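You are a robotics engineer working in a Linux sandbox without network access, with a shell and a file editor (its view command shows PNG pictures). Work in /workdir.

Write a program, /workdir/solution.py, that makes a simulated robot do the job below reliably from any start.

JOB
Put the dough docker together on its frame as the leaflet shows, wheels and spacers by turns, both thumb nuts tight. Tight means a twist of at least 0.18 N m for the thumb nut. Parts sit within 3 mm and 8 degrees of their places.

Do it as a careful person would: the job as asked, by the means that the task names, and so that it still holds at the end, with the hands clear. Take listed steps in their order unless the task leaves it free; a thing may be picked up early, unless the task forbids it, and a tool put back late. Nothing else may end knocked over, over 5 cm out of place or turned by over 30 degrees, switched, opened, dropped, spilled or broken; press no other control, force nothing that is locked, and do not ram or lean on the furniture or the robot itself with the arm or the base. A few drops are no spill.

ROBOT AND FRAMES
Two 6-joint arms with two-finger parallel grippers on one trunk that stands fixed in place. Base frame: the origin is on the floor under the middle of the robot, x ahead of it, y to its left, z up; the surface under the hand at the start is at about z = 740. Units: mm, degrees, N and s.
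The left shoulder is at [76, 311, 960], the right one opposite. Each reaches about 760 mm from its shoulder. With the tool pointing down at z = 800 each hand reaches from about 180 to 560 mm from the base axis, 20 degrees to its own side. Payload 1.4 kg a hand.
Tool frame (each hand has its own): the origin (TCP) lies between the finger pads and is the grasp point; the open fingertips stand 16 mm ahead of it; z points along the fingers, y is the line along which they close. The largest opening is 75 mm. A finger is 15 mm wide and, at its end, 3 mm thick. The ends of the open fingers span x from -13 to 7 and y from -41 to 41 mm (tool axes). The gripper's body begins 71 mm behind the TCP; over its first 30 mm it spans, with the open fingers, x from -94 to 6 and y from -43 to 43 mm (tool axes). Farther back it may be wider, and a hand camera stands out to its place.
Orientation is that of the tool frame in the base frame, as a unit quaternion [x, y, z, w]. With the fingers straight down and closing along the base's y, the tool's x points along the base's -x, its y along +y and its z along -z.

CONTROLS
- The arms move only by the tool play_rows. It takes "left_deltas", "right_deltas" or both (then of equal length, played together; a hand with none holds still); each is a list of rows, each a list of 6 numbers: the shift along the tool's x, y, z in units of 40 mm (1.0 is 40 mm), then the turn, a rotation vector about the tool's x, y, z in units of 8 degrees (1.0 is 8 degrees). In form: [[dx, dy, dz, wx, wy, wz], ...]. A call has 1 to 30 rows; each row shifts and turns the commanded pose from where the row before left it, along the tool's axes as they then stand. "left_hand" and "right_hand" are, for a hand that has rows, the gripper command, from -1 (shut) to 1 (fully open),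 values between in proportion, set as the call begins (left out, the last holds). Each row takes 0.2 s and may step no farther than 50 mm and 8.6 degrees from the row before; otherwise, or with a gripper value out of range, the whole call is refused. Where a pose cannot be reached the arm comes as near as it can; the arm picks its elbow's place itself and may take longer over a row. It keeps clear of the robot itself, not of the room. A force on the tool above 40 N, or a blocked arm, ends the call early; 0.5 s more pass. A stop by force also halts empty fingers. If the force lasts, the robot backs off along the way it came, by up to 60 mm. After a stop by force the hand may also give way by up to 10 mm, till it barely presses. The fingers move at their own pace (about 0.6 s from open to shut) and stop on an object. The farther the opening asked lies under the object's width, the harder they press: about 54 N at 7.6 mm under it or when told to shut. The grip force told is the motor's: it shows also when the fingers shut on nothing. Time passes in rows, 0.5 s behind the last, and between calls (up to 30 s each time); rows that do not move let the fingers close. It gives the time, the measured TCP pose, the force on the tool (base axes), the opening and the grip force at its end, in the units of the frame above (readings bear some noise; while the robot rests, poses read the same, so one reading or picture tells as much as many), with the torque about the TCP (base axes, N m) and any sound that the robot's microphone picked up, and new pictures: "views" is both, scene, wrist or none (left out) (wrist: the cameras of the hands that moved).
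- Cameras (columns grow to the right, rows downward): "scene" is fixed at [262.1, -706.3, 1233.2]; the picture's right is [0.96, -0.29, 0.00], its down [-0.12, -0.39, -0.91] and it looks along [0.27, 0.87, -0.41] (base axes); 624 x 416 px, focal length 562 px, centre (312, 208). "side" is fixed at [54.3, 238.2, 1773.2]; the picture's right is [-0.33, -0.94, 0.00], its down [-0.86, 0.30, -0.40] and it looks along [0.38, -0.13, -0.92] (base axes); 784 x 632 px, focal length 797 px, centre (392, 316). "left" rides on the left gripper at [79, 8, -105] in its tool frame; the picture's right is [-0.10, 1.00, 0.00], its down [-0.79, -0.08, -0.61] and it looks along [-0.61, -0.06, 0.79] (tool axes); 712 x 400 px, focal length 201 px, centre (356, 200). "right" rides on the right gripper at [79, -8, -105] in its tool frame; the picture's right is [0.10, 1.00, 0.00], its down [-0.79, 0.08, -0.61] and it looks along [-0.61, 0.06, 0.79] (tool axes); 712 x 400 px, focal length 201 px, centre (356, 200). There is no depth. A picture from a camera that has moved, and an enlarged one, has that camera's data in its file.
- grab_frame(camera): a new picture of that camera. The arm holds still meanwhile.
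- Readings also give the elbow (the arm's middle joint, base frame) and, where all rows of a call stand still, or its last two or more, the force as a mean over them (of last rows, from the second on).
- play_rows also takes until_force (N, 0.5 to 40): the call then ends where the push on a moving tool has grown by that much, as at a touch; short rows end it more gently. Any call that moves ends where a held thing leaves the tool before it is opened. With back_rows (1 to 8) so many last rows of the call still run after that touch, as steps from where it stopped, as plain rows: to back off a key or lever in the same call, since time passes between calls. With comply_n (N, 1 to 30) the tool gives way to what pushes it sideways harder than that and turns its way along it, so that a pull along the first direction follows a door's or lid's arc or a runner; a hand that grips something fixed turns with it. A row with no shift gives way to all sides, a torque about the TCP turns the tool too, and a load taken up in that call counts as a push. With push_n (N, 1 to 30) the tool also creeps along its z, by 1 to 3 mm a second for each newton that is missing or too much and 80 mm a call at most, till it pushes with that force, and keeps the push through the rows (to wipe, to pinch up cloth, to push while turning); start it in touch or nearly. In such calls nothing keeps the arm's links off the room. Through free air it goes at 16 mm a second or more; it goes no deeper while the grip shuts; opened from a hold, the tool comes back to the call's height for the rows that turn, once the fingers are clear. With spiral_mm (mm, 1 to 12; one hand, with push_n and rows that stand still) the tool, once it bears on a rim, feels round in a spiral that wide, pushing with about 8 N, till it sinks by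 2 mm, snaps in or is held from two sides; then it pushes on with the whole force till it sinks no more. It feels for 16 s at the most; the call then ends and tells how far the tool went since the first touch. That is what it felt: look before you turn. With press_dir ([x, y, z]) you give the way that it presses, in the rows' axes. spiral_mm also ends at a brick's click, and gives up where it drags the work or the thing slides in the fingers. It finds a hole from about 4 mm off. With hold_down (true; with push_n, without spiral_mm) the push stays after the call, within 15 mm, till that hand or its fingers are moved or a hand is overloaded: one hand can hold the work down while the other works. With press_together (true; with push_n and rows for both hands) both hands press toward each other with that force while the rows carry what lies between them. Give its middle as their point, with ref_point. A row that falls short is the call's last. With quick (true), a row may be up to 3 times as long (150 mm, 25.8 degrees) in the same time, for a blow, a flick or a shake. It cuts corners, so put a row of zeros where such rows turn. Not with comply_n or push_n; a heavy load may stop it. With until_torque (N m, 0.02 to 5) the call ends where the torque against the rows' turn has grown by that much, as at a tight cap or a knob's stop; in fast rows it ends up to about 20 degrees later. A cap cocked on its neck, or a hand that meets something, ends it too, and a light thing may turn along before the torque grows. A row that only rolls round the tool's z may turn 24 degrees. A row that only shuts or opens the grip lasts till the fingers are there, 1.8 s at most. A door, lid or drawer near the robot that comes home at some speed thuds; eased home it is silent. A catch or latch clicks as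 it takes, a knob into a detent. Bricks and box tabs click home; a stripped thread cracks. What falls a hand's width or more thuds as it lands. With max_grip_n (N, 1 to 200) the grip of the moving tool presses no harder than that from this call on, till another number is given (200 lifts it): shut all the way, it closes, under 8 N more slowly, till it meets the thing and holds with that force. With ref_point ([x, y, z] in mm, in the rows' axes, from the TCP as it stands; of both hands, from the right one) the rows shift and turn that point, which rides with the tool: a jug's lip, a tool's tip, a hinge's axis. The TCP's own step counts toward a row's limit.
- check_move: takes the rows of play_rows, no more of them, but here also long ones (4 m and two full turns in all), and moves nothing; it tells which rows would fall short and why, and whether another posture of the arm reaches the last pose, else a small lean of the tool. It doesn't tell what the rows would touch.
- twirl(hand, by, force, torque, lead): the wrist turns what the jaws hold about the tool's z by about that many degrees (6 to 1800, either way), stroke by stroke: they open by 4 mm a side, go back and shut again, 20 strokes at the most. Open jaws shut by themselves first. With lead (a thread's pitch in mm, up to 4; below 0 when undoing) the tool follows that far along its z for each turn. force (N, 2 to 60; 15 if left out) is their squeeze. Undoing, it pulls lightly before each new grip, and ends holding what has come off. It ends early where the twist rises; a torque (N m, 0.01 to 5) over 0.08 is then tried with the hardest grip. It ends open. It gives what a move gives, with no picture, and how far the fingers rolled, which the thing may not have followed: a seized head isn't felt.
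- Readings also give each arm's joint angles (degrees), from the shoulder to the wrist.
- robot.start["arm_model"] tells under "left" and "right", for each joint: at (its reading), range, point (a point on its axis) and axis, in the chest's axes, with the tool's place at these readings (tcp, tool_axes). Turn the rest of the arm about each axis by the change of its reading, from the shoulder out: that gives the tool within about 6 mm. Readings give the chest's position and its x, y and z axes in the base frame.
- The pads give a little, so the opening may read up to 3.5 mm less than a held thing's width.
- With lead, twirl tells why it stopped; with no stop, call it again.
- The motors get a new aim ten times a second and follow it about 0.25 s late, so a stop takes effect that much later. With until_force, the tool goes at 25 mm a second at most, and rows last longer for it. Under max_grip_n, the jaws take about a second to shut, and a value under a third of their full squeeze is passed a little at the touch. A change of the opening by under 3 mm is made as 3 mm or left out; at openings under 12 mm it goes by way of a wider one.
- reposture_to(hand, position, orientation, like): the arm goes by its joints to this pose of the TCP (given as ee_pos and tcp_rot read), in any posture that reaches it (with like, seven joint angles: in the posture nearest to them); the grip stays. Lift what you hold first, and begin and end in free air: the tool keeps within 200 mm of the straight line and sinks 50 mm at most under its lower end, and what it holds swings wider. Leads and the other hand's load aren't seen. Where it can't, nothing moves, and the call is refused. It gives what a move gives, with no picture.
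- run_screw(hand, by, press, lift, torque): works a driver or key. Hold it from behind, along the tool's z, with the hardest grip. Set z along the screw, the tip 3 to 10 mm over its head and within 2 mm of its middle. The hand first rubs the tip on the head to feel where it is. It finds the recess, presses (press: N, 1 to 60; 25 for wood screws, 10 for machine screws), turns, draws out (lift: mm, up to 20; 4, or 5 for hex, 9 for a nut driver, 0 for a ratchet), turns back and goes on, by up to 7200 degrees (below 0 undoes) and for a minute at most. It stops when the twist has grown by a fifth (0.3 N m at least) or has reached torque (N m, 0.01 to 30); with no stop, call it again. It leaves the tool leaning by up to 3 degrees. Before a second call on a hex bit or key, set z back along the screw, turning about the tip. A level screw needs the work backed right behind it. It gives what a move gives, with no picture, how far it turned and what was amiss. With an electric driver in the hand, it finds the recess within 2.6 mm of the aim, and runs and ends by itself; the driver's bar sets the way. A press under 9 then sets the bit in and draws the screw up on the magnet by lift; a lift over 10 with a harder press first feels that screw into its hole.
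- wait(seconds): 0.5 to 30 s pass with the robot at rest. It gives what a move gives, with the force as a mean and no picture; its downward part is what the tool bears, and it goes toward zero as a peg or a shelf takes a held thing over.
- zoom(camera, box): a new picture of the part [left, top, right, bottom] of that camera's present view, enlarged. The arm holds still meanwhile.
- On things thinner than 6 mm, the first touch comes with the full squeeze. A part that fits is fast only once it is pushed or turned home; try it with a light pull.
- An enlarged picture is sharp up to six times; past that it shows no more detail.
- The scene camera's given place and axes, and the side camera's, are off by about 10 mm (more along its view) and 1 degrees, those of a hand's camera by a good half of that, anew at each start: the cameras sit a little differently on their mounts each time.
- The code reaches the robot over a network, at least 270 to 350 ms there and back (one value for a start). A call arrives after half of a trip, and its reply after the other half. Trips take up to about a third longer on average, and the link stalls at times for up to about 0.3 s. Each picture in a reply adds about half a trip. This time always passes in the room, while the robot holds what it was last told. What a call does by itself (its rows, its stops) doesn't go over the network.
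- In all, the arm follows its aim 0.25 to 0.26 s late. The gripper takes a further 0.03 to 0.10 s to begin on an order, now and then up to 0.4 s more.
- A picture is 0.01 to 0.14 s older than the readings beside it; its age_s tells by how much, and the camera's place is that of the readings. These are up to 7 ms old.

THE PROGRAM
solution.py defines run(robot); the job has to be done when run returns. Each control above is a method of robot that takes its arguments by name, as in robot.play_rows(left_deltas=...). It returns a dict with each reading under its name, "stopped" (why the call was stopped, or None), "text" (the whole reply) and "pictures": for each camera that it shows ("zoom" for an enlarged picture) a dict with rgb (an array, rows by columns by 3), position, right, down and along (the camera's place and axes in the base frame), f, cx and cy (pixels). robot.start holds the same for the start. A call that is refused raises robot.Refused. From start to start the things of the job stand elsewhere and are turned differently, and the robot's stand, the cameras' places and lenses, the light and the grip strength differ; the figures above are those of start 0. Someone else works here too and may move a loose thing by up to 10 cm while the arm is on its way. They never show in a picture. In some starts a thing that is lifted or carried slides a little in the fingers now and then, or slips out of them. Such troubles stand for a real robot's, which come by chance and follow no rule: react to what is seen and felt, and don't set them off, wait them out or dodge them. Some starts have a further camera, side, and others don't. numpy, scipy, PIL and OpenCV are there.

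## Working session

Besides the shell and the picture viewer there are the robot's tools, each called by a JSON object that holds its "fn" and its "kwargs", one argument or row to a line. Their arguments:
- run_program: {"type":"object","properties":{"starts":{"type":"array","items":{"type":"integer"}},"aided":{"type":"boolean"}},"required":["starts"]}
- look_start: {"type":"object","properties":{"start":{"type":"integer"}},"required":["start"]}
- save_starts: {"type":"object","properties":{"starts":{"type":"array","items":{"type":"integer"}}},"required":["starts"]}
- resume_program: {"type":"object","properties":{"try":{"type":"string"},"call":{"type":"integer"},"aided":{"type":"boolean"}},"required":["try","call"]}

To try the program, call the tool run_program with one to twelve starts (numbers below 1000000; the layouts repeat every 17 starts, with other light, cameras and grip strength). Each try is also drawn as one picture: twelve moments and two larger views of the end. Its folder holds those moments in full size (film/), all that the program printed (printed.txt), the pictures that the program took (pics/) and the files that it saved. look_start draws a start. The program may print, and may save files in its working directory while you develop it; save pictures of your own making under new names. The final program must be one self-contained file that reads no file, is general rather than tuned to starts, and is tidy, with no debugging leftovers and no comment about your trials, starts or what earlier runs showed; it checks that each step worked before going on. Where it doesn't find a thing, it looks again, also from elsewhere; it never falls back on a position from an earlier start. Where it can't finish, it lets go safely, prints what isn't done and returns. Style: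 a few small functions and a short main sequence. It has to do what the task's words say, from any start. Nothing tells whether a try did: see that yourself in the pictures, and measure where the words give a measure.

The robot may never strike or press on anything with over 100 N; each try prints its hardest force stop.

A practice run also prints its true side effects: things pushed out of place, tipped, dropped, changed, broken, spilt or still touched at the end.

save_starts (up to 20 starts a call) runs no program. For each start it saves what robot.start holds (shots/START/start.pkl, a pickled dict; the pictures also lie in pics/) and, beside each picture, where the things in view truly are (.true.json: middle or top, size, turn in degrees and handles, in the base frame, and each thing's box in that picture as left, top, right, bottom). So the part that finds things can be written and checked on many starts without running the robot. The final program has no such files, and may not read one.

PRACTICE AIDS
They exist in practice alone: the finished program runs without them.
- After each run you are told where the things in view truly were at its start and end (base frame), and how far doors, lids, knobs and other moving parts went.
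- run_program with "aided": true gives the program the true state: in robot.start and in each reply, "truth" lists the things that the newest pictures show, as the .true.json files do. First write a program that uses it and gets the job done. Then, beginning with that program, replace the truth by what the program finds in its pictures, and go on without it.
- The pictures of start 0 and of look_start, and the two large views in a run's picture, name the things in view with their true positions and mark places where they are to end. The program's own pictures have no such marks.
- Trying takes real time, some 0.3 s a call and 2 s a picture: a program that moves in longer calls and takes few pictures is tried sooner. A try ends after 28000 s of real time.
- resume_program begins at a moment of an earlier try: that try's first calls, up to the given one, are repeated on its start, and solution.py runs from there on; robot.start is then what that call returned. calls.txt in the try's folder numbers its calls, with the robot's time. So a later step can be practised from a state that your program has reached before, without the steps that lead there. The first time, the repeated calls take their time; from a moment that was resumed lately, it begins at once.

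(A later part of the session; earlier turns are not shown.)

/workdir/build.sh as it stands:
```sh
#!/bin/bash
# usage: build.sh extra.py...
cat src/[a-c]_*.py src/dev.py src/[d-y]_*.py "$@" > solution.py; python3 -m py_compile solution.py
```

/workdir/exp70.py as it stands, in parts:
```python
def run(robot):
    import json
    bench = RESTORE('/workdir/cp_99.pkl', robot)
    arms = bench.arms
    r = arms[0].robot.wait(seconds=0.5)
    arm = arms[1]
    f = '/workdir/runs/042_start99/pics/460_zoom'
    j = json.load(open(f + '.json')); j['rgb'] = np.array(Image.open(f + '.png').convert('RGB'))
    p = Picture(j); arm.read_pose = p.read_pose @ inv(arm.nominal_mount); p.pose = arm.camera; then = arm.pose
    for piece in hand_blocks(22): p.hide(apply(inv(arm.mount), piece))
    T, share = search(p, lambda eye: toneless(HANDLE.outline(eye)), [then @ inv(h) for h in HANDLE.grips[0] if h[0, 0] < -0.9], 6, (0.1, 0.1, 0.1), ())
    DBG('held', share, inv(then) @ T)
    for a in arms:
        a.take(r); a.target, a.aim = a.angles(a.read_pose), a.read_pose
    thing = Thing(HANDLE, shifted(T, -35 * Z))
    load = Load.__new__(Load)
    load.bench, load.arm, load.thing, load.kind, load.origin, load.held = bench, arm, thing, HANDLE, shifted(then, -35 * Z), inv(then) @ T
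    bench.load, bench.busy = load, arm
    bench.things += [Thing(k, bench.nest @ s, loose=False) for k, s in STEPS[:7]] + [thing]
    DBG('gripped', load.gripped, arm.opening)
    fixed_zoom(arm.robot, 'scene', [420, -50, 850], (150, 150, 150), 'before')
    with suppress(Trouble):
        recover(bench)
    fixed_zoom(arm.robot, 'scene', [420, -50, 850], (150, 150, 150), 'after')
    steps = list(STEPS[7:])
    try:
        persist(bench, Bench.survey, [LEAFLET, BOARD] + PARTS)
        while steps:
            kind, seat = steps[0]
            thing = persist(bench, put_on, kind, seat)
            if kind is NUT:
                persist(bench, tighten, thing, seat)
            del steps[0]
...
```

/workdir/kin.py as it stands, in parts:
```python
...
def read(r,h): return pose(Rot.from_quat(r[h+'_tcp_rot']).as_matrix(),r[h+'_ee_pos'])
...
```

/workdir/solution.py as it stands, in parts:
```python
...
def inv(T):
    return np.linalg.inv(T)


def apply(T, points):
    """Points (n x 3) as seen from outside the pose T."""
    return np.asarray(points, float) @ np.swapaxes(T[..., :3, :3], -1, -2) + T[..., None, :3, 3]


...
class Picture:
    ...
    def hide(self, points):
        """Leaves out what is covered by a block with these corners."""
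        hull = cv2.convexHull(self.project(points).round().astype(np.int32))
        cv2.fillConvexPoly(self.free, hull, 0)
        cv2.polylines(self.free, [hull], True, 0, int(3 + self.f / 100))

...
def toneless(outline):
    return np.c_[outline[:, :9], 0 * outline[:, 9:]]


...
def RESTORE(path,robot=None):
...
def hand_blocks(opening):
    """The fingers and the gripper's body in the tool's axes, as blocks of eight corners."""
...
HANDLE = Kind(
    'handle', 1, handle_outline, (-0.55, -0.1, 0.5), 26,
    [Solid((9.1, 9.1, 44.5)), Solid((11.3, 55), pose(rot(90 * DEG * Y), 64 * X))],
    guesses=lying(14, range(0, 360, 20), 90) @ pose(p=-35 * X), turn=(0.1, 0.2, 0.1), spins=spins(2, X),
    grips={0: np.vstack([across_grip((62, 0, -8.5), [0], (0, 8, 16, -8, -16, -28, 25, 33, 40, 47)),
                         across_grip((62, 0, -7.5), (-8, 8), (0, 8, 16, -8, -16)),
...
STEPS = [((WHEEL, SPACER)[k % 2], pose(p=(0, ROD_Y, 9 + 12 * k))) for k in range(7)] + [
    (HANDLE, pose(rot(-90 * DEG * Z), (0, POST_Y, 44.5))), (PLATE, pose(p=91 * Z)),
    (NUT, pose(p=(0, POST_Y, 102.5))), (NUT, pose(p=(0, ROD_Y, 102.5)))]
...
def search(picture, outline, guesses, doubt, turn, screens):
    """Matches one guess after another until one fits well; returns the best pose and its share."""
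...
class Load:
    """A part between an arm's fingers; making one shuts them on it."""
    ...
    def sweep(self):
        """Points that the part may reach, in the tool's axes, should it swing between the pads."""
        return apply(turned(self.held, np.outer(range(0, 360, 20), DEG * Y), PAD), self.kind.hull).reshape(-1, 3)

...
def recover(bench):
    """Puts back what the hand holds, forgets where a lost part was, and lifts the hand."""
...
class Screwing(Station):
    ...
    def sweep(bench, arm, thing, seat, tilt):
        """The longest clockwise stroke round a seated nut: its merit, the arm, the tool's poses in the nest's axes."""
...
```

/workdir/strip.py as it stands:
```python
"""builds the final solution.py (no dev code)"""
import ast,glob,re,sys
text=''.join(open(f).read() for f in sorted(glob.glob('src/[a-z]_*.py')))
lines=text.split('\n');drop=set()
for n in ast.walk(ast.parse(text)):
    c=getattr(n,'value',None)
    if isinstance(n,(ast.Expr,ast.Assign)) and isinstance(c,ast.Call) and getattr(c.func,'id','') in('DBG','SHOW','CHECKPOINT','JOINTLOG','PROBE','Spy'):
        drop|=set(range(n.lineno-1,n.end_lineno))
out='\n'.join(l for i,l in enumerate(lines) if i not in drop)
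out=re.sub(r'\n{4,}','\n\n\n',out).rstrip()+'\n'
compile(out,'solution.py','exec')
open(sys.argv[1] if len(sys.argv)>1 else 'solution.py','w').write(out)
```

```bash
cd /workdir && sed -i "s/fixed_zoom(arm.robot, 'scene', .*)$/arm.robot.grab_frame(camera='scene')/" exp70.py && grep -n grab exp70.py && ./build.sh exp70.py; cat runs/044_start99/log.txt
```

```text
22:    arm.robot.grab_frame(camera='scene')
25:    arm.robot.grab_frame(camera='scene')
held 0.36 [[-0.99  0.14 -0.01 55.01]
 [ 0.03  0.17 -0.99  6.57]
 [-0.13 -0.98 -0.17 14.36]
 [ 0.    0.    0.    1.  ]]
gripped False 43.50
```

{"fn": "resume_program", "kwargs": {
  "try": "042_start99",
  "call": 419
}}

```text
start 99: the program ran to its end; ended at 2041 s after 712 calls; force stops 0; side effects: none; picture: runs/045_start99/film.png
truly, at the start (base frame, mm): spiked wheel middle [472.0, -190.0, 746.0], turned 58.0 degrees; spacer ring middle [424.0, 12.0, 746.0], turned 45.0 degrees; spiked wheel middle [621.0, -124.0, 746.0], turned 121.0 degrees; spacer ring middle [342.0, 114.0, 746.0], turned -157.0 degrees; spiked wheel middle [418.0, -282.0, 746.0], turned -90.0 degrees; spacer ring middle [593.0, -210.0, 746.0], turned -81.0 degrees; spiked wheel middle [589.0, -289.0, 746.0], turned 159.0 degrees; docker handle middle [447.0, -1.0, 751.0], turned -95.0 degrees; side plate middle [524.0, 290.0, 761.0], turned -93.0 degrees; thumb nut middle [323.0, 274.0, 747.0], turned 120.0 degrees; thumb nut middle [572.0, 253.0, 757.0], turned 55.0 degrees; mozzarella slice middle [457.0, -462.0, 754.0], turned 30.0 degrees; mozzarella slice middle [460.0, -398.0, 754.0], turned -30.0 degrees; dough docker frame middle [507.0, -60.0, 810.0], turned -90.0 degrees; mushroom cap middle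 [523.0, -462.0, 756.0], turned 67.0 degrees; parts board middle [571.0, 237.0, 762.0], turned -93.0 degrees
truly, at the end (base frame, mm): spiked wheel middle [508.0, -35.0, 792.0], turned 66.0 degrees; spacer ring middle [508.0, -34.0, 780.0], turned 33.0 degrees; spiked wheel middle [508.0, -35.0, 816.0], turned 113.0 degrees; spacer ring middle [508.0, -34.0, 804.0], turned 148.0 degrees; spiked wheel middle [508.0, -34.0, 840.0], turned -31.0 degrees; spacer ring middle [508.0, -34.0, 828.0], turned -67.0 degrees; spiked wheel middle [507.0, -35.0, 768.0], turned 132.0 degrees; docker handle middle [506.0, -141.0, 804.0], turned -91.0 degrees; side plate middle [507.0, -59.0, 851.0], turned 88.0 degrees; thumb nut middle [508.0, -34.0, 860.0], turned -134.0 degrees; thumb nut middle [507.0, -86.0, 861.0], turned 84.0 degrees; mozzarella slice middle [460.0, -398.0, 754.0], turned -30.0 degrees; mozzarella slice middle [457.0, -462.0, 754.0], turned 30.0 degrees; black olive middle [526.0, -398.0, 757.0], turned 7.0 degrees; mushroom cap middle [523.0, -462.0, 756.0], turned 67.0 degrees; parts board middle [571.0, 237.0, 762.0], turned -93.0 degrees
Trying again, because a handle is no longer where it was.
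Trying again, because a handle is no longer where it was.
Trying again, because a handle is no longer where it was.
Trying again, because the fingers missed the handle.
```

```bash
cd /workdir && cp sol_042.py solution.py; head -12 runs/045_start99/log.txt; ls runs/045_start99/pics | grep -c png; grep -c zoom runs/045_start99/calls.txt; wc -l runs/045_start99/calls.txt runs/042_start*/calls.txt; cat runs/042_start99/pics/462_zoom.json; echo; ls -l --time-style=full-iso runs/045_start99/pics | awk 'NR%100==2{print $7,$9}'; uptime; grep -n "view\|plan\|SEATED\|TROUBLE" runs/045_start99/log.txt | head -70
```

```text
held 0.36 [[-0.99  0.14 -0.01 55.01]
 [ 0.03  0.17 -0.99  6.57]
 [-0.13 -0.98 -0.17 14.36]
 [ 0.    0.    0.    1.  ]]
gripped False 43.50
  SOUND heard: thud
view left (-25, 250, 1040, 22) ['leaflet', 'board', 'handle', 'thumb nut', 'side plate']
  identify leaflet [702.61 -42.72] 0.98 [706.88  15.4  743.96]
  identify board [558.  236.7] 1.00 [556.41 253.12 749.09]
  identify handle [ 663.  -180.3] 0.75 [ 629.89 -203.95  739.53]
  identify thumb nut [567.  269.7] 0.93 [560.43 269.37 756.35]
  identify thumb nut [750.  233.7] 0.63 [743.16 228.49 742.64]
184
369
  1131 runs/045_start99/calls.txt
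   947 runs/042_start100/calls.txt
   884 runs/042_start101/calls.txt
   923 runs/042_start102/calls.txt
   932 runs/042_start86/calls.txt
   880 runs/042_start87/calls.txt
   862 runs/042_start88/calls.txt
   895 runs/042_start90/calls.txt
  1042 runs/042_start93/calls.txt
  1017 runs/042_start95/calls.txt
   857 runs/042_start97/calls.txt
  1010 runs/042_start98/calls.txt
   653 runs/042_start99/calls.txt
 12033 total
{"position": [426.2, -38.0, 951.9], "right": [0.0783, -0.098, 0.9921], "down": [-0.844, -0.5363, 0.0136], "along": [0.5306, -0.8384, -0.1248], "f": 377.6, "cx": 367.5, "cy": 284.7, "age_s": 0.088}
00:00:00.000000000 1012_zoom.json
00:00:00.000000000 536_zoom.json
00:00:00.000000000 662_zoom.json
00:00:00.000000000 786_zoom.json
 02:28:34 up 20:10,  0 users,  load average: 0.17, 0.08, 0.01
7:view left (-25, 250, 1040, 22) ['leaflet', 'board', 'handle', 'thumb nut', 'side plate']
15:view left (-12, 430, 1000, 24) ['handle']
18:view left (-12, 230, 1030, 0) ['handle']
19:view right (-25, 250, 1040, 22) ['handle']
22:TROUBLE a handle is no longer where it was
23:view left (-25, 250, 1040, 22) ['handle']
25:view left (-12, 430, 1000, 24) ['handle']
28:view left (-12, 230, 1030, 0) ['handle']
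29:view right (-25, 250, 1040, 22) ['handle']
31:view right (-12, 430, 1000, 24) ['handle']
33:view right (-12, 230, 1030, 0) ['handle']
35:view left (14, 330, 1020, 20) ['handle']
38:plan ha@563,-186 r c5.9 t38 h6 ->315,92 y0 T89 t 763.60
40:TROUBLE a handle is no longer where it was
41:view left (-25, 250, 1040, 22) ['handle']
43:view left (-12, 430, 1000, 24) ['handle']
46:view left (-12, 230, 1030, 0) ['handle']
47:view right (-25, 250, 1040, 22) ['handle']
49:plan ha@675,-134 r c6.2 t47 h-8 ->340,37 y-90 T89 t 835.80
51:TROUBLE a handle is no longer where it was
52:view left (-25, 250, 1040, 22) ['handle']
54:view left (-12, 430, 1000, 24) ['handle']
57:view left (-12, 230, 1030, 0) ['handle']
58:view right (-25, 250, 1040, 22) ['handle']
60:plan ha@668,-133 r c6.4 t26 h-7 ->340,37 y-90 T89 t 900.90
66:TROUBLE the fingers missed the handle
67:view left (-25, 250, 1040, 22) ['handle']
69:plan ha@546,-205 r c6.2 t29 h86 ->315,92 y0 T89 t 958.10
77:plan ha@316,92 l c1.7 t16 h33 t 1016.40
106:SEATED handle t 1077.80
107:plan si@510,305 l c3.1 t43 h88 t 1077.80
143:SEATED side plate t 1155.20
144:plan th@559,268 l c2.3 t42 h29 t 1155.20
172:SEATED thumb nut t 1209.80
301:plan th@310,284 l c2.1 t37 h-70 t 1564.60
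320:SEATED thumb nut t 1608.80
```

```bash
cd /workdir && python3 - <<'E'
s=open('exp70.py').read()
s=s.replace('arm = arms[1]','arm = arms[0]')
s=s[:s.index('    steps = list(STEPS[7:])')]
s=s.replace("    with suppress(Trouble):\n        recover(bench)","    assert load.gripped and share > 0.6\n    with suppress(Trouble):\n        recover(bench)")
open('exp71.py','w').write(s)
E
./build.sh exp71.py; cat > /tmp/chk.py <<'E'
import json
exec(open('/workdir/solution.py').read())
bench = RESTORE('/workdir/cp_99.pkl'); arm=bench.arms[0]
f = '/workdir/runs/042_start99/pics/460_zoom'
j = json.load(open(f + '.json')); j['rgb'] = np.array(Image.open(f + '.png').convert('RGB'))
p = Picture(j); arm.read_pose = p.read_pose @ inv(arm.nominal_mount); p.pose = arm.camera; then = arm.pose
for piece in hand_blocks(22): p.hide(apply(inv(arm.mount), piece))
T, share = search(p, lambda eye: toneless(HANDLE.outline(eye)), [then @ inv(h) for h in HANDLE.grips[0] if h[0, 0] < -0.9], 6, (0.1, 0.1, 0.1), ())
print(share, inv(then)@T, then)
load = Load.__new__(Load); load.kind, load.held = HANDLE, inv(then)@T
print(load.sweep.shape, load.sweep.min(0), load.sweep.max(0), apply(load.held,HANDLE.hull).min(0), apply(load.held,HANDLE.hull).max(0))
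E
cd /tmp && python3 chk.py
```

```text
0.9621212121212122 [[-0.96 -0.28  0.04 57.93]
 [-0.   -0.13 -0.99 -0.07]
 [ 0.28 -0.95  0.13 -7.68]
 [ 0.    0.    0.    1.  ]] [[ -0.96   0.     0.27 355.88]
 [ -0.02   1.    -0.07 -63.34]
 [ -0.27  -0.08  -0.96 791.23]
 [  0.     0.     0.     1.  ]]
(6192, 3) [-73.95 -45.41 -64.85] [70.95 45.27 78.85] [-59.47 -45.41 -24.53] [70.95 45.27 36.25]
```

{"fn": "resume_program", "kwargs": {
  "try": "042_start99",
  "call": 419
}}

```text
start 99: the program ran to its end; ended at 677 s after 7 calls; force stops 0; side effects: none; picture: runs/046_start99/film.png
truly, at the start (base frame, mm): spiked wheel middle [472.0, -190.0, 746.0], turned 58.0 degrees; spacer ring middle [424.0, 12.0, 746.0], turned 45.0 degrees; spiked wheel middle [621.0, -124.0, 746.0], turned 121.0 degrees; spacer ring middle [342.0, 114.0, 746.0], turned -157.0 degrees; spiked wheel middle [418.0, -282.0, 746.0], turned -90.0 degrees; spacer ring middle [593.0, -210.0, 746.0], turned -81.0 degrees; spiked wheel middle [589.0, -289.0, 746.0], turned 159.0 degrees; docker handle middle [447.0, -1.0, 751.0], turned -95.0 degrees; side plate middle [524.0, 290.0, 761.0], turned -93.0 degrees; thumb nut middle [323.0, 274.0, 747.0], turned 120.0 degrees; thumb nut middle [572.0, 253.0, 757.0], turned 55.0 degrees; mozzarella slice middle [457.0, -462.0, 754.0], turned 30.0 degrees; mozzarella slice middle [460.0, -398.0, 754.0], turned -30.0 degrees; dough docker frame middle [507.0, -60.0, 810.0], turned -90.0 degrees; mushroom cap middle [523.0, -462.0, 756.0], turned 67.0 degrees; parts board middle [571.0, 237.0, 762.0], turned -93.0 degrees
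truly, at the end (base frame, mm): spiked wheel middle [507.0, -35.0, 792.0], turned 67.0 degrees; spacer ring middle [507.0, -34.0, 780.0], turned 34.0 degrees; spiked wheel middle [507.0, -35.0, 816.0], turned 114.0 degrees; spacer ring middle [506.0, -34.0, 804.0], turned 148.0 degrees; spiked wheel middle [507.0, -35.0, 840.0], turned -29.0 degrees; spacer ring middle [507.0, -35.0, 828.0], turned -65.0 degrees; spiked wheel middle [507.0, -35.0, 768.0], turned 133.0 degrees; docker handle middle [344.0, -70.0, 751.0], turned 2.0 degrees; side plate middle [524.0, 290.0, 761.0], turned -93.0 degrees; thumb nut middle [572.0, 253.0, 757.0], turned 55.0 degrees; dough docker frame middle [507.0, -61.0, 810.0], turned -90.0 degrees; mozzarella slice middle [460.0, -398.0, 754.0], turned -30.0 degrees; mozzarella slice middle [457.0, -462.0, 754.0], turned 30.0 degrees; black olive middle [526.0, -398.0, 757.0], turned 7.0 degrees; mushroom cap middle [523.0, -462.0, 756.0], turned 67.0 degrees; parts board middle [571.0, 237.0, 762.0], turned -93.0 degrees
```

```bash
cd /workdir && python3 strip.py && python3 lint.py | tail -5; diff sol_042.py solution.py; python3 -m py_compile solution.py && cp solution.py sol_047.py && cp -r src src_047; grep -n "DBG\|SHOW\|open(\|pickle\|truth" solution.py
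```

```text
unknown attrs ['Refused', 'play_rows', 'start', 'x']
unused defs ['run']
unused globals ['run']
long lines []
1292a1293,1297
>     @property
>     def sweep(self):
>         """Points that the part may reach, in the tool's axes, should it swing between the pads."""
>         return apply(turned(self.held, np.outer(range(0, 360, 20), DEG * Y), PAD), self.kind.hull).reshape(-1, 3)
> 
1304c1309
<         self.arm.travel(self.tool(T), apply(self.held, self.kind.hull))
---
>         self.arm.travel(self.tool(T), self.sweep)
1671c1676,1677
<             arm.travel(shifted(load.origin, 2 * Z), apply(load.held, load.kind.hull))
---
>             arm.travel(arm.raised(load.origin, load.kind.radius / 2), load.sweep)
>             arm.move(shifted(load.origin, 2 * Z), mm=8, free=False)
```

{"fn": "run_program", "kwargs": {
  "starts": [103,104,105,106,107,108,109,110,112,113,114,116]
}}

```text
start 103: the program ran to its end; ended at 3086 s after 1773 calls; force stops 0; side effects: none; picture: runs/047_start103/film.png
truly, at the start (base frame, mm): spiked wheel middle [381.0, -155.0, 746.0], turned 104.0 degrees; spacer ring middle [433.0, -5.0, 746.0], turned 70.0 degrees; spiked wheel middle [629.0, -4.0, 746.0], turned 73.0 degrees; spacer ring middle [304.0, -47.0, 746.0], turned 149.0 degrees; spiked wheel middle [477.0, -257.0, 746.0], turned 18.0 degrees; spacer ring middle [624.0, 259.0, 746.0], turned 94.0 degrees; spiked wheel middle [563.0, -255.0, 746.0], turned 71.0 degrees; docker handle middle [526.0, 334.0, 763.0], turned -111.0 degrees; side plate middle [391.0, 314.0, 761.0], turned -102.0 degrees; thumb nut middle [320.0, 237.0, 752.0], turned -128.0 degrees; thumb nut middle [434.0, 254.0, 757.0], turned 144.0 degrees; parts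 board middle [430.0, 255.0, 762.0], turned -102.0 degrees; dough docker frame middle [507.0, -60.0, 810.0], turned -90.0 degrees; mozzarella slice middle [460.0, -398.0, 754.0], turned -30.0 degrees; black olive middle [526.0, -398.0, 757.0], turned 7.0 degrees; mozzarella slice middle [457.0, -462.0, 754.0], turned 30.0 degrees
truly, at the end (base frame, mm): spiked wheel middle [508.0, -35.0, 792.0], turned 95.0 degrees; spacer ring middle [508.0, -34.0, 780.0], turned 49.0 degrees; spiked wheel middle [629.0, -4.0, 746.0], turned 73.0 degrees; spacer ring middle [223.0, -95.0, 746.0], turned 150.0 degrees; spiked wheel middle [508.0, -34.0, 816.0], turned 46.0 degrees; spacer ring middle [508.0, -35.0, 804.0], turned 34.0 degrees; spiked wheel middle [508.0, -34.0, 768.0], turned 61.0 degrees; docker handle middle [352.0, 68.0, 751.0], turned 60.0 degrees; side plate middle [391.0, 314.0, 761.0], turned -102.0 degrees; thumb nut middle [320.0, 237.0, 752.0], turned -129.0 degrees; thumb nut middle [434.0, 254.0, 757.0], turned 144.0 degrees; mozzarella slice middle [460.0, -398.0, 754.0], turned -30.0 degrees; parts board middle [430.0, 255.0, 762.0], turned -102.0 degrees; mozzarella slice middle [457.0, -462.0, 754.0], turned 30.0 degrees; black olive middle [526.0, -398.0, 757.0], turned 7.0 degrees; mushroom cap middle [523.0, -462.0, 756.0], turned 67.0 degrees
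Trying again, because a spacer is no longer where it was.
Trying again, because no spacer was found where a hand can take it.
Trying again, because no spacer was found where a hand can take it.
Trying again, because no spacer was found where a hand can take it.
Trying again, because no spacer was found where a hand can take it.
Trying again, because no spacer was found where a hand can take it.
Trying again, because no spacer was found where a hand can take it.
Trying again, because no spacer was found where a hand can take it.
Trying again, because no spacer was found where a hand can take it.
Trying again, because no spacer was found where a hand can take it.
Trying again, because no spacer was found where a hand can take it.
Trying again, because no spacer was found where a hand can take it.
Stopped, because no spacer was found where a hand can take it. Not done: spacer, wheel, handle, side plate, thumb nut, thumb nut

start 104: the program ran to its end; ended at 1514 s after 867 calls; force stops 0; side effects: none; picture: runs/047_start104/film.png
truly, at the start (base frame, mm): spiked wheel middle [378.0, -121.0, 746.0], turned 34.0 degrees; spacer ring middle [513.0, -270.0, 746.0], turned -109.0 degrees; spiked wheel middle [636.0, -166.0, 746.0], turned 154.0 degrees; spacer ring middle [604.0, 17.0, 746.0], turned 113.0 degrees; spiked wheel middle [432.0, -299.0, 746.0], turned -140.0 degrees; spacer ring middle [400.0, -190.0, 746.0], turned -151.0 degrees; spiked wheel middle [597.0, -310.0, 746.0], turned -87.0 degrees; docker handle middle [382.0, 111.0, 751.0], turned 93.0 degrees; side plate middle [511.0, 289.0, 761.0], turned -95.0 degrees; thumb nut middle [348.0, 297.0, 747.0], turned -174.0 degrees; thumb nut middle [557.0, 213.0, 757.0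], turned -159.0 degrees; dough docker frame middle [507.0, -60.0, 810.0], turned -90.0 degrees; mozzarella slice middle [460.0, -398.0, 754.0], turned -30.0 degrees; black olive middle [526.0, -398.0, 757.0], turned 7.0 degrees; mozzarella slice middle [457.0, -462.0, 754.0], turned 30.0 degrees; mushroom cap middle [523.0, -462.0, 756.0], turned 67.0 degrees
truly, at the end (base frame, mm): spiked wheel middle [508.0, -33.0, 768.0], turned 24.0 degrees; spacer ring middle [508.0, -33.0, 780.0], turned -78.0 degrees; spiked wheel middle [508.0, -34.0, 840.0], turned 169.0 degrees; spacer ring middle [508.0, -34.0, 828.0], turned 113.0 degrees; spiked wheel middle [508.0, -33.0, 816.0], turned -97.0 degrees; spacer ring middle [508.0, -33.0, 804.0], turned 157.0 degrees; spiked wheel middle [508.0, -33.0, 792.0], turned -114.0 degrees; docker handle middle [504.0, -140.0, 804.0], turned -92.0 degrees; side plate middle [506.0, -59.0, 851.0], turned 88.0 degrees; thumb nut middle [508.0, -34.0, 861.0], turned -105.0 degrees; thumb nut middle [506.0, -86.0, 861.0], turned -71.0 degrees; mozzarella slice middle [460.0, -398.0, 754.0], turned -30.0 degrees; mozzarella slice middle [457.0, -462.0, 754.0], turned 30.0 degrees; black olive middle [526.0, -398.0, 757.0], turned 7.0 degrees; mushroom cap middle [523.0, -462.0, 756.0], turned 67.0 degrees; prep board middle [557.0, -430.0, 744.0], turned -90.0 degrees

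start 105: the program ran to its end; ended at 1472 s after 905 calls; force stops 0; side effects: none; picture: runs/047_start105/film.png
truly, at the start (base frame, mm): spiked wheel middle [412.0, -171.0, 746.0], turned 179.0 degrees; spacer ring middle [419.0, 16.0, 746.0], turned 146.0 degrees; spiked wheel middle [535.0, -211.0, 746.0], turned 5.0 degrees; spacer ring middle [615.0, -182.0, 746.0], turned 146.0 degrees; spiked wheel middle [331.0, -166.0, 746.0], turned 169.0 degrees; spacer ring middle [639.0, -227.0, 746.0], turned -132.0 degrees; spiked wheel middle [597.0, -295.0, 746.0], turned -73.0 degrees; docker handle middle [637.0, 100.0, 751.0], turned 65.0 degrees; side plate middle [501.0, 283.0, 761.0], turned -99.0 degrees; thumb nut middle [364.0, 242.0, 747.0], turned -34.0 degrees; thumb nut middle [520.0, 204.0, 757.0], turned 159.0 degrees; dough docker frame middle [507.0, -60.0, 810.0], turned -90.0 degrees; mozzarella slice middle [460.0, -398.0, 754.0], turned -30.0 degrees; parts board middle [543.0, 226.0, 762.0], turned -99.0 degrees; black olive middle [526.0, -398.0, 757.0], turned 7.0 degrees; mozzarella slice middle [457.0, -462.0, 754.0], turned 30.0 degrees
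truly, at the end (base frame, mm): spiked wheel middle [507.0, -34.0, 840.0], turned 88.0 degrees; spacer ring middle [507.0, -34.0, 780.0], turned 71.0 degrees; spiked wheel middle [508.0, -33.0, 792.0], turned -37.0 degrees; spacer ring middle [507.0, -34.0, 804.0], turned 149.0 degrees; spiked wheel middle [508.0, -33.0, 768.0], turned 173.0 degrees; spacer ring middle [507.0, -34.0, 828.0], turned -101.0 degrees; spiked wheel middle [507.0, -34.0, 816.0], turned -62.0 degrees; docker handle middle [506.0, -140.0, 804.0], turned -91.0 degrees; side plate middle [507.0, -59.0, 851.0], turned 87.0 degrees; thumb nut middle [508.0, -33.0, 860.0], turned 77.0 degrees; thumb nut middle [507.0, -85.0, 861.0], turned -92.0 degrees; mozzarella slice middle [460.0, -398.0, 754.0], turned -30.0 degrees; mozzarella slice middle [457.0, -462.0, 754.0], turned 30.0 degrees; black olive middle [526.0, -398.0, 757.0], turned 7.0 degrees; mushroom cap middle [523.0, -462.0, 756.0], turned 67.0 degrees; parts board middle [543.0, 226.0, 762.0], turned -99.0 degrees

start 106: the program ran to its end; ended at 1644 s after 1003 calls; force stops 1, the hardest at 40 N; side effects: none; picture: runs/047_start106/film.png
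truly, at the start (base frame, mm): spiked wheel middle [428.0, -165.0, 746.0], turned -108.0 degrees; spacer ring middle [391.0, -4.0, 746.0], turned 166.0 degrees; spiked wheel middle [684.0, -203.0, 746.0], turned -2.0 degrees; spacer ring middle [477.0, -61.0, 746.0], turned -40.0 degrees; spiked wheel middle [536.0, -289.0, 746.0], turned 178.0 degrees; spacer ring middle [427.0, -53.0, 746.0], turned 103.0 degrees; spiked wheel middle [686.0, -309.0, 746.0], turned 177.0 degrees; docker handle middle [610.0, 356.0, 758.0], turned 26.0 degrees; side plate middle [512.0, 302.0, 761.0], turned -97.0 degrees; thumb nut middle [450.0, 151.0, 753.0], turned 44.0 degrees; thumb nut middle [518.0, 99.0, 747.0], turned -107.0 degrees; dough docker frame middle [557.0, -60.0, 810.0], turned -90.0 degrees; mozzarella slice middle [510.0, -398.0, 754.0], turned -30.0 degrees; mozzarella slice middle [507.0, -462.0, 754.0], turned 30.0 degrees; black olive middle [576.0, -398.0, 757.0], turned 7.0 degrees; parts board middle [555.0, 246.0, 762.0], turned -97.0 degrees
truly, at the end (base frame, mm): spiked wheel middle [558.0, -33.0, 768.0], turned -109.0 degrees; spacer ring middle [557.0, -33.0, 780.0], turned 151.0 degrees; spiked wheel middle [558.0, -33.0, 840.0], turned 20.0 degrees; spacer ring middle [558.0, -33.0, 828.0], turned -8.0 degrees; spiked wheel middle [558.0, -33.0, 792.0], turned -148.0 degrees; spacer ring middle [558.0, -33.0, 804.0], turned 126.0 degrees; spiked wheel middle [558.0, -33.0, 816.0], turned -168.0 degrees; docker handle middle [555.0, -140.0, 804.0], turned -91.0 degrees; side plate middle [557.0, -59.0, 851.0], turned 88.0 degrees; thumb nut middle [558.0, -33.0, 860.0], turned -144.0 degrees; thumb nut middle [557.0, -85.0, 861.0],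 turned -31.0 degrees; mozzarella slice middle [510.0, -398.0, 754.0], turned -30.0 degrees; mozzarella slice middle [507.0, -462.0, 754.0], turned 30.0 degrees; parts board middle [556.0, 246.0, 762.0], turned -97.0 degrees; black olive middle [576.0, -398.0, 757.0], turned 7.0 degrees; mushroom cap middle [573.0, -462.0, 756.0], turned 67.0 degrees
Trying again, because a spacer is no longer where it was.
Trying again, because the right arm was stopped: stopped in row 1 (right hand): the force on the tool passed its limit at 40 N (the readings are from after the stop); the commanded pose is now the measured one.
Trying again, because the left arm was stopped: stopped in row 3 (left hand): the held thing left the tool; the commanded pose is now the measured one.

start 107: the program ran to its end; ended at 1655 s after 1056 calls; force stops 0; side effects: none; picture: runs/047_start107/film.png
truly, at the start (base frame, mm): spiked wheel middle [361.0, -49.0, 746.0], turned 100.0 degrees; spacer ring middle [506.0, -227.0, 746.0], turned -54.0 degrees; spiked wheel middle [573.0, -205.0, 746.0], turned 100.0 degrees; spacer ring middle [357.0, 136.0, 746.0], turned -63.0 degrees; spiked wheel middle [321.0, -226.0, 746.0], turned 145.0 degrees; spacer ring middle [657.0, -149.0, 746.0], turned 22.0 degrees; spiked wheel middle [659.0, -295.0, 746.0], turned 96.0 degrees; docker handle middle [463.0, 178.0, 761.0], turned 140.0 degrees; side plate middle [508.0, 317.0, 761.0], turned -99.0 degrees; thumb nut middle [599.0, 27.0, 747.0], turned -73.0 degrees; thumb nut middle [541.0, 87.0, 747.0], turned -148.0 degrees; dough docker frame middle [507.0, -60.0, 810.0], turned -90.0 degrees; mozzarella slice middle [460.0, -398.0, 754.0], turned -30.0 degrees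; black olive middle [526.0, -398.0, 757.0], turned 7.0 degrees; mozzarella slice middle [457.0, -462.0, 754.0], turned 30.0 degrees; parts board middle [550.0, 260.0, 762.0], turned -99.0 degrees
truly, at the end (base frame, mm): spiked wheel middle [508.0, -33.0, 768.0], turned 65.0 degrees; spacer ring middle [508.0, -33.0, 804.0], turned -81.0 degrees; spiked wheel middle [508.0, -33.0, 792.0], turned 71.0 degrees; spacer ring middle [508.0, -33.0, 780.0], turned -129.0 degrees; spiked wheel middle [508.0, -33.0, 840.0], turned 85.0 degrees; spacer ring middle [508.0, -33.0, 828.0], turned 28.0 degrees; spiked wheel middle [508.0, -33.0, 816.0], turned 80.0 degrees; docker handle middle [505.0, -139.0, 804.0], turned -91.0 degrees; side plate middle [507.0, -58.0, 851.0], turned 88.0 degrees; thumb nut middle [508.0, -33.0, 860.0], turned -8.0 degrees; thumb nut middle [507.0, -85.0, 861.0], turned -84.0 degrees; mozzarella slice middle [460.0, -398.0, 754.0], turned -30.0 degrees; mozzarella slice middle [457.0, -462.0, 754.0], turned 30.0 degrees; black olive middle [526.0, -398.0, 757.0], turned 7.0 degrees; mushroom cap middle [523.0, -462.0, 756.0], turned 67.0 degrees; parts board middle [550.0, 260.0, 762.0], turned -99.0 degrees

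start 108: the program ran to its end; ended at 1400 s after 902 calls; force stops 0; side effects: none; picture: runs/047_start108/film.png
truly, at the start (base frame, mm): spiked wheel middle [405.0, -139.0, 746.0], turned 17.0 degrees; spacer ring middle [569.0, -7.0, 746.0], turned -107.0 degrees; spiked wheel middle [636.0, -129.0, 746.0], turned -119.0 degrees; spacer ring middle [679.0, -55.0, 746.0], turned 174.0 degrees; spiked wheel middle [323.0, -267.0, 746.0], turned -116.0 degrees; spacer ring middle [416.0, -68.0, 746.0], turned -25.0 degrees; spiked wheel middle [523.0, -273.0, 746.0], turned 124.0 degrees; docker handle middle [510.0, 246.0, 761.0], turned 64.0 degrees; side plate middle [464.0, 263.0, 761.0], turned -90.0 degrees; thumb nut middle [432.0, 68.0, 747.0], turned 65.0 degrees; thumb nut middle [492.0, 168.0, 757.0], turned -96.0 degrees; dough docker frame middle [507.0, -60.0, 810.0], turned -90.0 degrees; mozzarella slice middle [460.0, -398.0, 754.0], turned -30.0 degrees; parts board middle [513.0, 213.0, 762.0], turned -90.0 degrees; black olive middle [526.0, -398.0, 757.0], turned 7.0 degrees; mozzarella slice middle [457.0, -462.0, 754.0], turned 30.0 degrees
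truly, at the end (base frame, mm): spiked wheel middle [508.0, -34.0, 768.0], turned 28.0 degrees; spacer ring middle [508.0, -33.0, 828.0], turned -54.0 degrees; spiked wheel middle [508.0, -33.0, 840.0], turned -126.0 degrees; spacer ring middle [508.0, -33.0, 804.0], turned 150.0 degrees; spiked wheel middle [507.0, -33.0, 816.0], turned -66.0 degrees; spacer ring middle [508.0, -33.0, 780.0], turned -100.0 degrees; spiked wheel middle [507.0, -33.0, 792.0], turned 143.0 degrees; docker handle middle [505.0, -140.0, 804.0], turned -91.0 degrees; side plate middle [507.0, -59.0, 851.0], turned -92.0 degrees; thumb nut middle [507.0, -85.0, 861.0], turned 151.0 degrees; thumb nut middle [508.0, -33.0, 860.0], turned -10.0 degrees; mozzarella slice middle [460.0, -398.0, 754.0], turned -30.0 degrees; mozzarella slice middle [457.0, -462.0, 754.0], turned 30.0 degrees; black olive middle [526.0, -398.0, 757.0], turned 7.0 degrees; parts board middle [513.0, 213.0, 762.0], turned -90.0 degrees; mushroom cap middle [523.0, -462.0, 756.0], turned 67.0 degrees

start 109: the program ran to its end; ended at 1541 s after 931 calls; force stops 0; side effects: none; picture: runs/047_start109/film.png
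truly, at the start (base frame, mm): spiked wheel middle [367.0, -127.0, 746.0], turned -43.0 degrees; spacer ring middle [509.0, 103.0, 746.0], turned 147.0 degrees; spiked wheel middle [609.0, -175.0, 746.0], turned 36.0 degrees; spacer ring middle [406.0, 17.0, 746.0], turned 134.0 degrees; spiked wheel middle [349.0, -296.0, 746.0], turned 124.0 degrees; spacer ring middle [354.0, 138.0, 746.0], turned -153.0 degrees; spiked wheel middle [450.0, -247.0, 746.0], turned 158.0 degrees; docker handle middle [570.0, 326.0, 761.0], turned 14.0 degrees; side plate middle [430.0, 326.0, 761.0], turned -90.0 degrees; thumb nut middle [414.0, 66.0, 747.0], turned 50.0 degrees; thumb nut middle [616.0, -62.0, 747.0], turned -125.0 degrees; mozzarella slice middle [460.0, -398.0, 754.0], turned -30.0 degrees; dough docker frame middle [507.0, -60.0, 810.0], turned -90.0 degrees; mozzarella slice middle [457.0, -462.0, 754.0], turned 30.0 degrees; black olive middle [526.0, -398.0, 757.0], turned 7.0 degrees; mushroom cap middle [523.0, -462.0, 756.0], turned 67.0 degrees
truly, at the end (base frame, mm): spiked wheel middle [508.0, -33.0, 768.0], turned -44.0 degrees; spacer ring middle [508.0, -33.0, 828.0], turned 156.0 degrees; spiked wheel middle [508.0, -33.0, 840.0], turned 60.0 degrees; spacer ring middle [508.0, -33.0, 780.0], turned 59.0 degrees; spiked wheel middle [508.0, -33.0, 816.0], turned -168.0 degrees; spacer ring middle [508.0, -33.0, 804.0], turned 170.0 degrees; spiked wheel middle [508.0, -33.0, 792.0], turned 118.0 degrees; docker handle middle [505.0, -140.0, 804.0], turned -91.0 degrees; side plate middle [506.0, -59.0, 851.0], turned 89.0 degrees; thumb nut middle [507.0, -85.0, 861.0], turned 107.0 degrees; thumb nut middle [508.0, -33.0, 860.0], turned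 -102.0 degrees; mozzarella slice middle [460.0, -398.0, 754.0], turned -30.0 degrees; mozzarella slice middle [457.0, -462.0, 754.0], turned 30.0 degrees; parts board middle [481.0, 276.0, 762.0], turned -90.0 degrees; black olive middle [526.0, -398.0, 757.0], turned 7.0 degrees; mushroom cap middle [523.0, -462.0, 756.0], turned 67.0 degrees

start 110: the program ran to its end; ended at 1672 s after 1070 calls; force stops 0; side effects: none; picture: runs/047_start110/film.png
truly, at the start (base frame, mm): spiked wheel middle [360.0, -81.0, 746.0], turned 14.0 degrees; spacer ring middle [641.0, 250.0, 746.0], turned -155.0 degrees; spiked wheel middle [613.0, -19.0, 746.0], turned 45.0 degrees; spacer ring middle [446.0, -88.0, 746.0], turned -117.0 degrees; spiked wheel middle [423.0, -210.0, 746.0], turned -129.0 degrees; spacer ring middle [417.0, 63.0, 746.0], turned 108.0 degrees; spiked wheel middle [548.0, -273.0, 746.0], turned -44.0 degrees; docker handle middle [362.0, 160.0, 761.0], turned 179.0 degrees; side plate middle [365.0, 285.0, 761.0], turned -91.0 degrees; thumb nut middle [381.0, 203.0, 757.0], turned 158.0 degrees; thumb nut middle [414.0, 254.0, 757.0], turned 104.0 degrees; parts board middle [415.0, 234.0, 762.0], turned -91.0 degrees; dough docker frame middle [507.0, -60.0, 810.0], turned -90.0 degrees; mozzarella slice middle [460.0, -398.0, 754.0], turned -30.0 degrees; black olive middle [526.0, -398.0, 757.0], turned 7.0 degrees; mozzarella slice middle [457.0, -462.0, 754.0], turned 30.0 degrees
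truly, at the end (base frame, mm): spiked wheel middle [508.0, -33.0, 792.0], turned -10.0 degrees; spacer ring middle [508.0, -33.0, 828.0], turned 173.0 degrees; spiked wheel middle [508.0, -33.0, 840.0], turned 79.0 degrees; spacer ring middle [508.0, -33.0, 804.0], turned -166.0 degrees; spiked wheel middle [508.0, -33.0, 816.0], turned 158.0 degrees; spacer ring middle [508.0, -34.0, 780.0], turned 44.0 degrees; spiked wheel middle [508.0, -33.0, 768.0], turned -70.0 degrees; docker handle middle [506.0, -140.0, 804.0], turned -91.0 degrees; side plate middle [507.0, -59.0, 851.0], turned 89.0 degrees; thumb nut middle [507.0, -85.0, 861.0], turned -136.0 degrees; thumb nut middle [507.0, -33.0, 860.0], turned -167.0 degrees; mozzarella slice middle [460.0, -398.0, 754.0], turned -30.0 degrees; parts board middle [415.0, 234.0, 762.0], turned -91.0 degrees; mozzarella slice middle [457.0, -462.0, 754.0], turned 30.0 degrees; black olive middle [526.0, -398.0, 757.0], turned 7.0 degrees; mushroom cap middle [523.0, -462.0, 756.0], turned 67.0 degrees
Trying again, because the thumb nut would not go on its stud.

start 112: the program ran to its end; ended at 1571 s after 978 calls; force stops 0; side effects: none; picture: runs/047_start112/film.png
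truly, at the start (base frame, mm): spiked wheel middle [373.0, -129.0, 746.0], turned 169.0 degrees; spacer ring middle [289.0, 212.0, 746.0], turned 174.0 degrees; spiked wheel middle [636.0, -103.0, 746.0], turned 80.0 degrees; spacer ring middle [580.0, 347.0, 746.0], turned -32.0 degrees; spiked wheel middle [460.0, -261.0, 746.0], turned 114.0 degrees; spacer ring middle [616.0, 31.0, 746.0], turned -141.0 degrees; spiked wheel middle [574.0, -245.0, 746.0], turned 30.0 degrees; docker handle middle [591.0, 91.0, 760.0], turned 58.0 degrees; side plate middle [527.0, 262.0, 761.0], turned -98.0 degrees; thumb nut middle [355.0, 187.0, 747.0], turned -46.0 degrees; thumb nut middle [542.0, 164.0, 757.0], turned -5.0 degrees; dough docker frame middle [507.0, -60.0, 810.0], turned -90.0 degrees; mozzarella slice middle [460.0, -398.0, 754.0], turned -30.0 degrees; black olive middle [526.0, -398.0, 757.0], turned 7.0 degrees; parts board middle [570.0, 205.0, 762.0], turned -98.0 degrees; mozzarella slice middle [457.0, -462.0, 754.0], turned 30.0 degrees
truly, at the end (base frame, mm): spiked wheel middle [507.0, -34.0, 768.0], turned 173.0 degrees; spacer ring middle [508.0, -34.0, 804.0], turned 118.0 degrees; spiked wheel middle [508.0, -34.0, 840.0], turned 86.0 degrees; spacer ring middle [508.0, -34.0, 780.0], turned -68.0 degrees; spiked wheel middle [508.0, -34.0, 816.0], turned 154.0 degrees; spacer ring middle [508.0, -34.0, 828.0], turned -147.0 degrees; spiked wheel middle [508.0, -34.0, 792.0], turned -8.0 degrees; docker handle middle [506.0, -140.0, 804.0], turned -91.0 degrees; side plate middle [507.0, -59.0, 851.0], turned 88.0 degrees; thumb nut middle [507.0, -85.0, 861.0], turned 16.0 degrees; thumb nut middle [508.0, -33.0, 860.0], turned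 31.0 degrees; mozzarella slice middle [460.0, -398.0, 754.0], turned -30.0 degrees; mozzarella slice middle [457.0, -462.0, 754.0], turned 30.0 degrees; black olive middle [526.0, -398.0, 757.0], turned 7.0 degrees; mushroom cap middle [523.0, -462.0, 756.0], turned 67.0 degrees; prep board middle [557.0, -430.0, 744.0], turned -90.0 degrees

start 113: the program ran to its end; ended at 1519 s after 989 calls; force stops 0; side effects: none; picture: runs/047_start113/film.png
truly, at the start (base frame, mm): spiked wheel middle [515.0, -138.0, 746.0], turned -106.0 degrees; spacer ring middle [438.0, -23.0, 746.0], turned -56.0 degrees; spiked wheel middle [629.0, -150.0, 746.0], turned -62.0 degrees; spacer ring middle [462.0, 40.0, 746.0], turned -131.0 degrees; spiked wheel middle [374.0, -255.0, 746.0], turned 86.0 degrees; spacer ring middle [704.0, 179.0, 746.0], turned 107.0 degrees; spiked wheel middle [566.0, -246.0, 746.0], turned 171.0 degrees; docker handle middle [570.0, 364.0, 760.0], turned -100.0 degrees; side plate middle [503.0, 302.0, 761.0], turned -89.0 degrees; thumb nut middle [388.0, -8.0, 747.0], turned -22.0 degrees; thumb nut middle [507.0, 177.0, 757.0], turned 61.0 degrees; mozzarella slice middle [510.0, -348.0, 754.0], turned -30.0 degrees; mozzarella slice middle [507.0, -412.0, 754.0], turned 30.0 degrees; black olive middle [576.0, -348.0, 757.0], turned 7.0 degrees; dough docker frame middle [557.0, -10.0, 810.0], turned -90.0 degrees; mushroom cap middle [573.0, -412.0, 756.0], turned 67.0 degrees
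truly, at the end (base frame, mm): spiked wheel middle [558.0, 15.0, 768.0], turned -114.0 degrees; spacer ring middle [557.0, 16.0, 780.0], turned -28.0 degrees; spiked wheel middle [557.0, 16.0, 840.0], turned -44.0 degrees; spacer ring middle [557.0, 15.0, 804.0], turned -97.0 degrees; spiked wheel middle [557.0, 15.0, 816.0], turned 160.0 degrees; spacer ring middle [557.0, 15.0, 828.0], turned 88.0 degrees; spiked wheel middle [557.0, 16.0, 792.0], turned 173.0 degrees; docker handle middle [555.0, -91.0, 804.0], turned -91.0 degrees; side plate middle [557.0, -10.0, 851.0], turned -92.0 degrees; thumb nut middle [556.0, -36.0, 861.0], turned 103.0 degrees; thumb nut middle [557.0, 15.0, 860.0], turned 94.0 degrees; mozzarella slice middle [510.0, -348.0, 754.0], turned -30.0 degrees; mozzarella slice middle [507.0, -412.0, 754.0], turned 30.0 degrees; parts board middle [554.0, 253.0, 762.0], turned -89.0 degrees; black olive middle [576.0, -348.0, 757.0], turned 7.0 degrees; mushroom cap middle [573.0, -412.0, 756.0], turned 67.0 degrees
Trying again, because a wheel is no longer where it was.

start 114: the program ran to its end; ended at 1466 s after 917 calls; force stops 0; side effects: none; picture: runs/047_start114/film.png
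truly, at the start (base frame, mm): spiked wheel middle [357.0, -35.0, 746.0], turned -158.0 degrees; spacer ring middle [477.0, -96.0, 746.0], turned 42.0 degrees; spiked wheel middle [618.0, -62.0, 746.0], turned 175.0 degrees; spacer ring middle [606.0, 52.0, 746.0], turned 109.0 degrees; spiked wheel middle [401.0, -159.0, 746.0], turned -111.0 degrees; spacer ring middle [444.0, 74.0, 746.0], turned 67.0 degrees; spiked wheel middle [740.0, -158.0, 746.0], turned 101.0 degrees; docker handle middle [350.0, 179.0, 751.0], turned -43.0 degrees; side plate middle [523.0, 363.0, 761.0], turned -99.0 degrees; thumb nut middle [395.0, 343.0, 747.0], turned 18.0 degrees; thumb nut middle [577.0, 218.0, 757.0], turned 150.0 degrees; dough docker frame middle [507.0, 40.0, 810.0], turned -90.0 degrees; mozzarella slice middle [460.0, -298.0, 754.0], turned -30.0 degrees; mozzarella slice middle [457.0, -362.0, 754.0], turned 30.0 degrees; black olive middle [526.0, -298.0, 757.0], turned 7.0 degrees; mushroom cap middle [523.0, -362.0, 756.0], turned 67.0 degrees
truly, at the end (base frame, mm): spiked wheel middle [507.0, 66.0, 768.0], turned 173.0 degrees; spacer ring middle [507.0, 66.0, 804.0], turned 46.0 degrees; spiked wheel middle [507.0, 67.0, 816.0], turned 154.0 degrees; spacer ring middle [507.0, 66.0, 828.0], turned 153.0 degrees; spiked wheel middle [507.0, 66.0, 792.0], turned -116.0 degrees; spacer ring middle [508.0, 67.0, 780.0], turned 116.0 degrees; spiked wheel middle [507.0, 66.0, 840.0], turned 127.0 degrees; docker handle middle [505.0, -40.0, 804.0], turned -91.0 degrees; side plate middle [507.0, 41.0, 851.0], turned 88.0 degrees; thumb nut middle [508.0, 66.0, 860.0], turned 93.0 degrees; thumb nut middle [506.0, 14.0, 861.0], turned -144.0 degrees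; mozzarella slice middle [457.0, -362.0, 754.0], turned 30.0 degrees; mozzarella slice middle [460.0, -298.0, 754.0], turned -30.0 degrees; mushroom cap middle [523.0, -362.0, 756.0], turned 67.0 degrees; black olive middle [526.0, -298.0, 757.0], turned 7.0 degrees; prep board middle [557.0, -330.0, 744.0], turned -90.0 degrees

start 116: the program ran to its end; ended at 1623 s after 1021 calls; force stops 0; side effects: none; picture: runs/047_start116/film.png
truly, at the start (base frame, mm): spiked wheel middle [472.0, -190.0, 746.0], turned 58.0 degrees; spacer ring middle [424.0, 12.0, 746.0], turned 45.0 degrees; spiked wheel middle [621.0, -124.0, 746.0], turned 121.0 degrees; spacer ring middle [342.0, 114.0, 746.0], turned -157.0 degrees; spiked wheel middle [418.0, -282.0, 746.0], turned -90.0 degrees; spacer ring middle [593.0, -210.0, 746.0], turned -81.0 degrees; spiked wheel middle [589.0, -289.0, 746.0], turned 159.0 degrees; docker handle middle [447.0, -1.0, 751.0], turned -95.0 degrees; side plate middle [524.0, 290.0, 761.0], turned -93.0 degrees; thumb nut middle [323.0, 274.0, 747.0], turned 120.0 degrees; thumb nut middle [572.0, 253.0, 757.0], turned 55.0 degrees; mozzarella slice middle [457.0, -462.0, 754.0], turned 30.0 degrees; mozzarella slice middle [460.0, -398.0, 754.0], turned -30.0 degrees; dough docker frame middle [507.0, -60.0, 810.0], turned -90.0 degrees; mushroom cap middle [523.0, -462.0, 756.0], turned 67.0 degrees; black olive middle [526.0, -398.0, 757.0], turned 7.0 degrees
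truly, at the end (base frame, mm): spiked wheel middle [508.0, -34.0, 792.0], turned 61.0 degrees; spacer ring middle [508.0, -34.0, 780.0], turned -28.0 degrees; spiked wheel middle [508.0, -34.0, 840.0], turned 119.0 degrees; spacer ring middle [508.0, -34.0, 828.0], turned 132.0 degrees; spiked wheel middle [508.0, -34.0, 816.0], turned -30.0 degrees; spacer ring middle [508.0, -34.0, 804.0], turned -78.0 degrees; spiked wheel middle [508.0, -34.0, 768.0], turned 137.0 degrees; docker handle middle [506.0, -140.0, 804.0], turned -91.0 degrees; side plate middle [507.0, -59.0, 851.0], turned 89.0 degrees; thumb nut middle [507.0, -34.0, 860.0], turned -136.0 degrees; thumb nut middle [507.0, -86.0, 861.0], turned 106.0 degrees; mozzarella slice middle [460.0, -398.0, 754.0], turned -30.0 degrees; mozzarella slice middle [457.0, -462.0, 754.0], turned 30.0 degrees; black olive middle [526.0, -398.0, 757.0], turned 7.0 degrees; mushroom cap middle [523.0, -462.0, 756.0], turned 67.0 degrees; prep board middle [557.0, -430.0, 744.0], turned -90.0 degrees
Trying again, because a spacer is no longer where it was.
```

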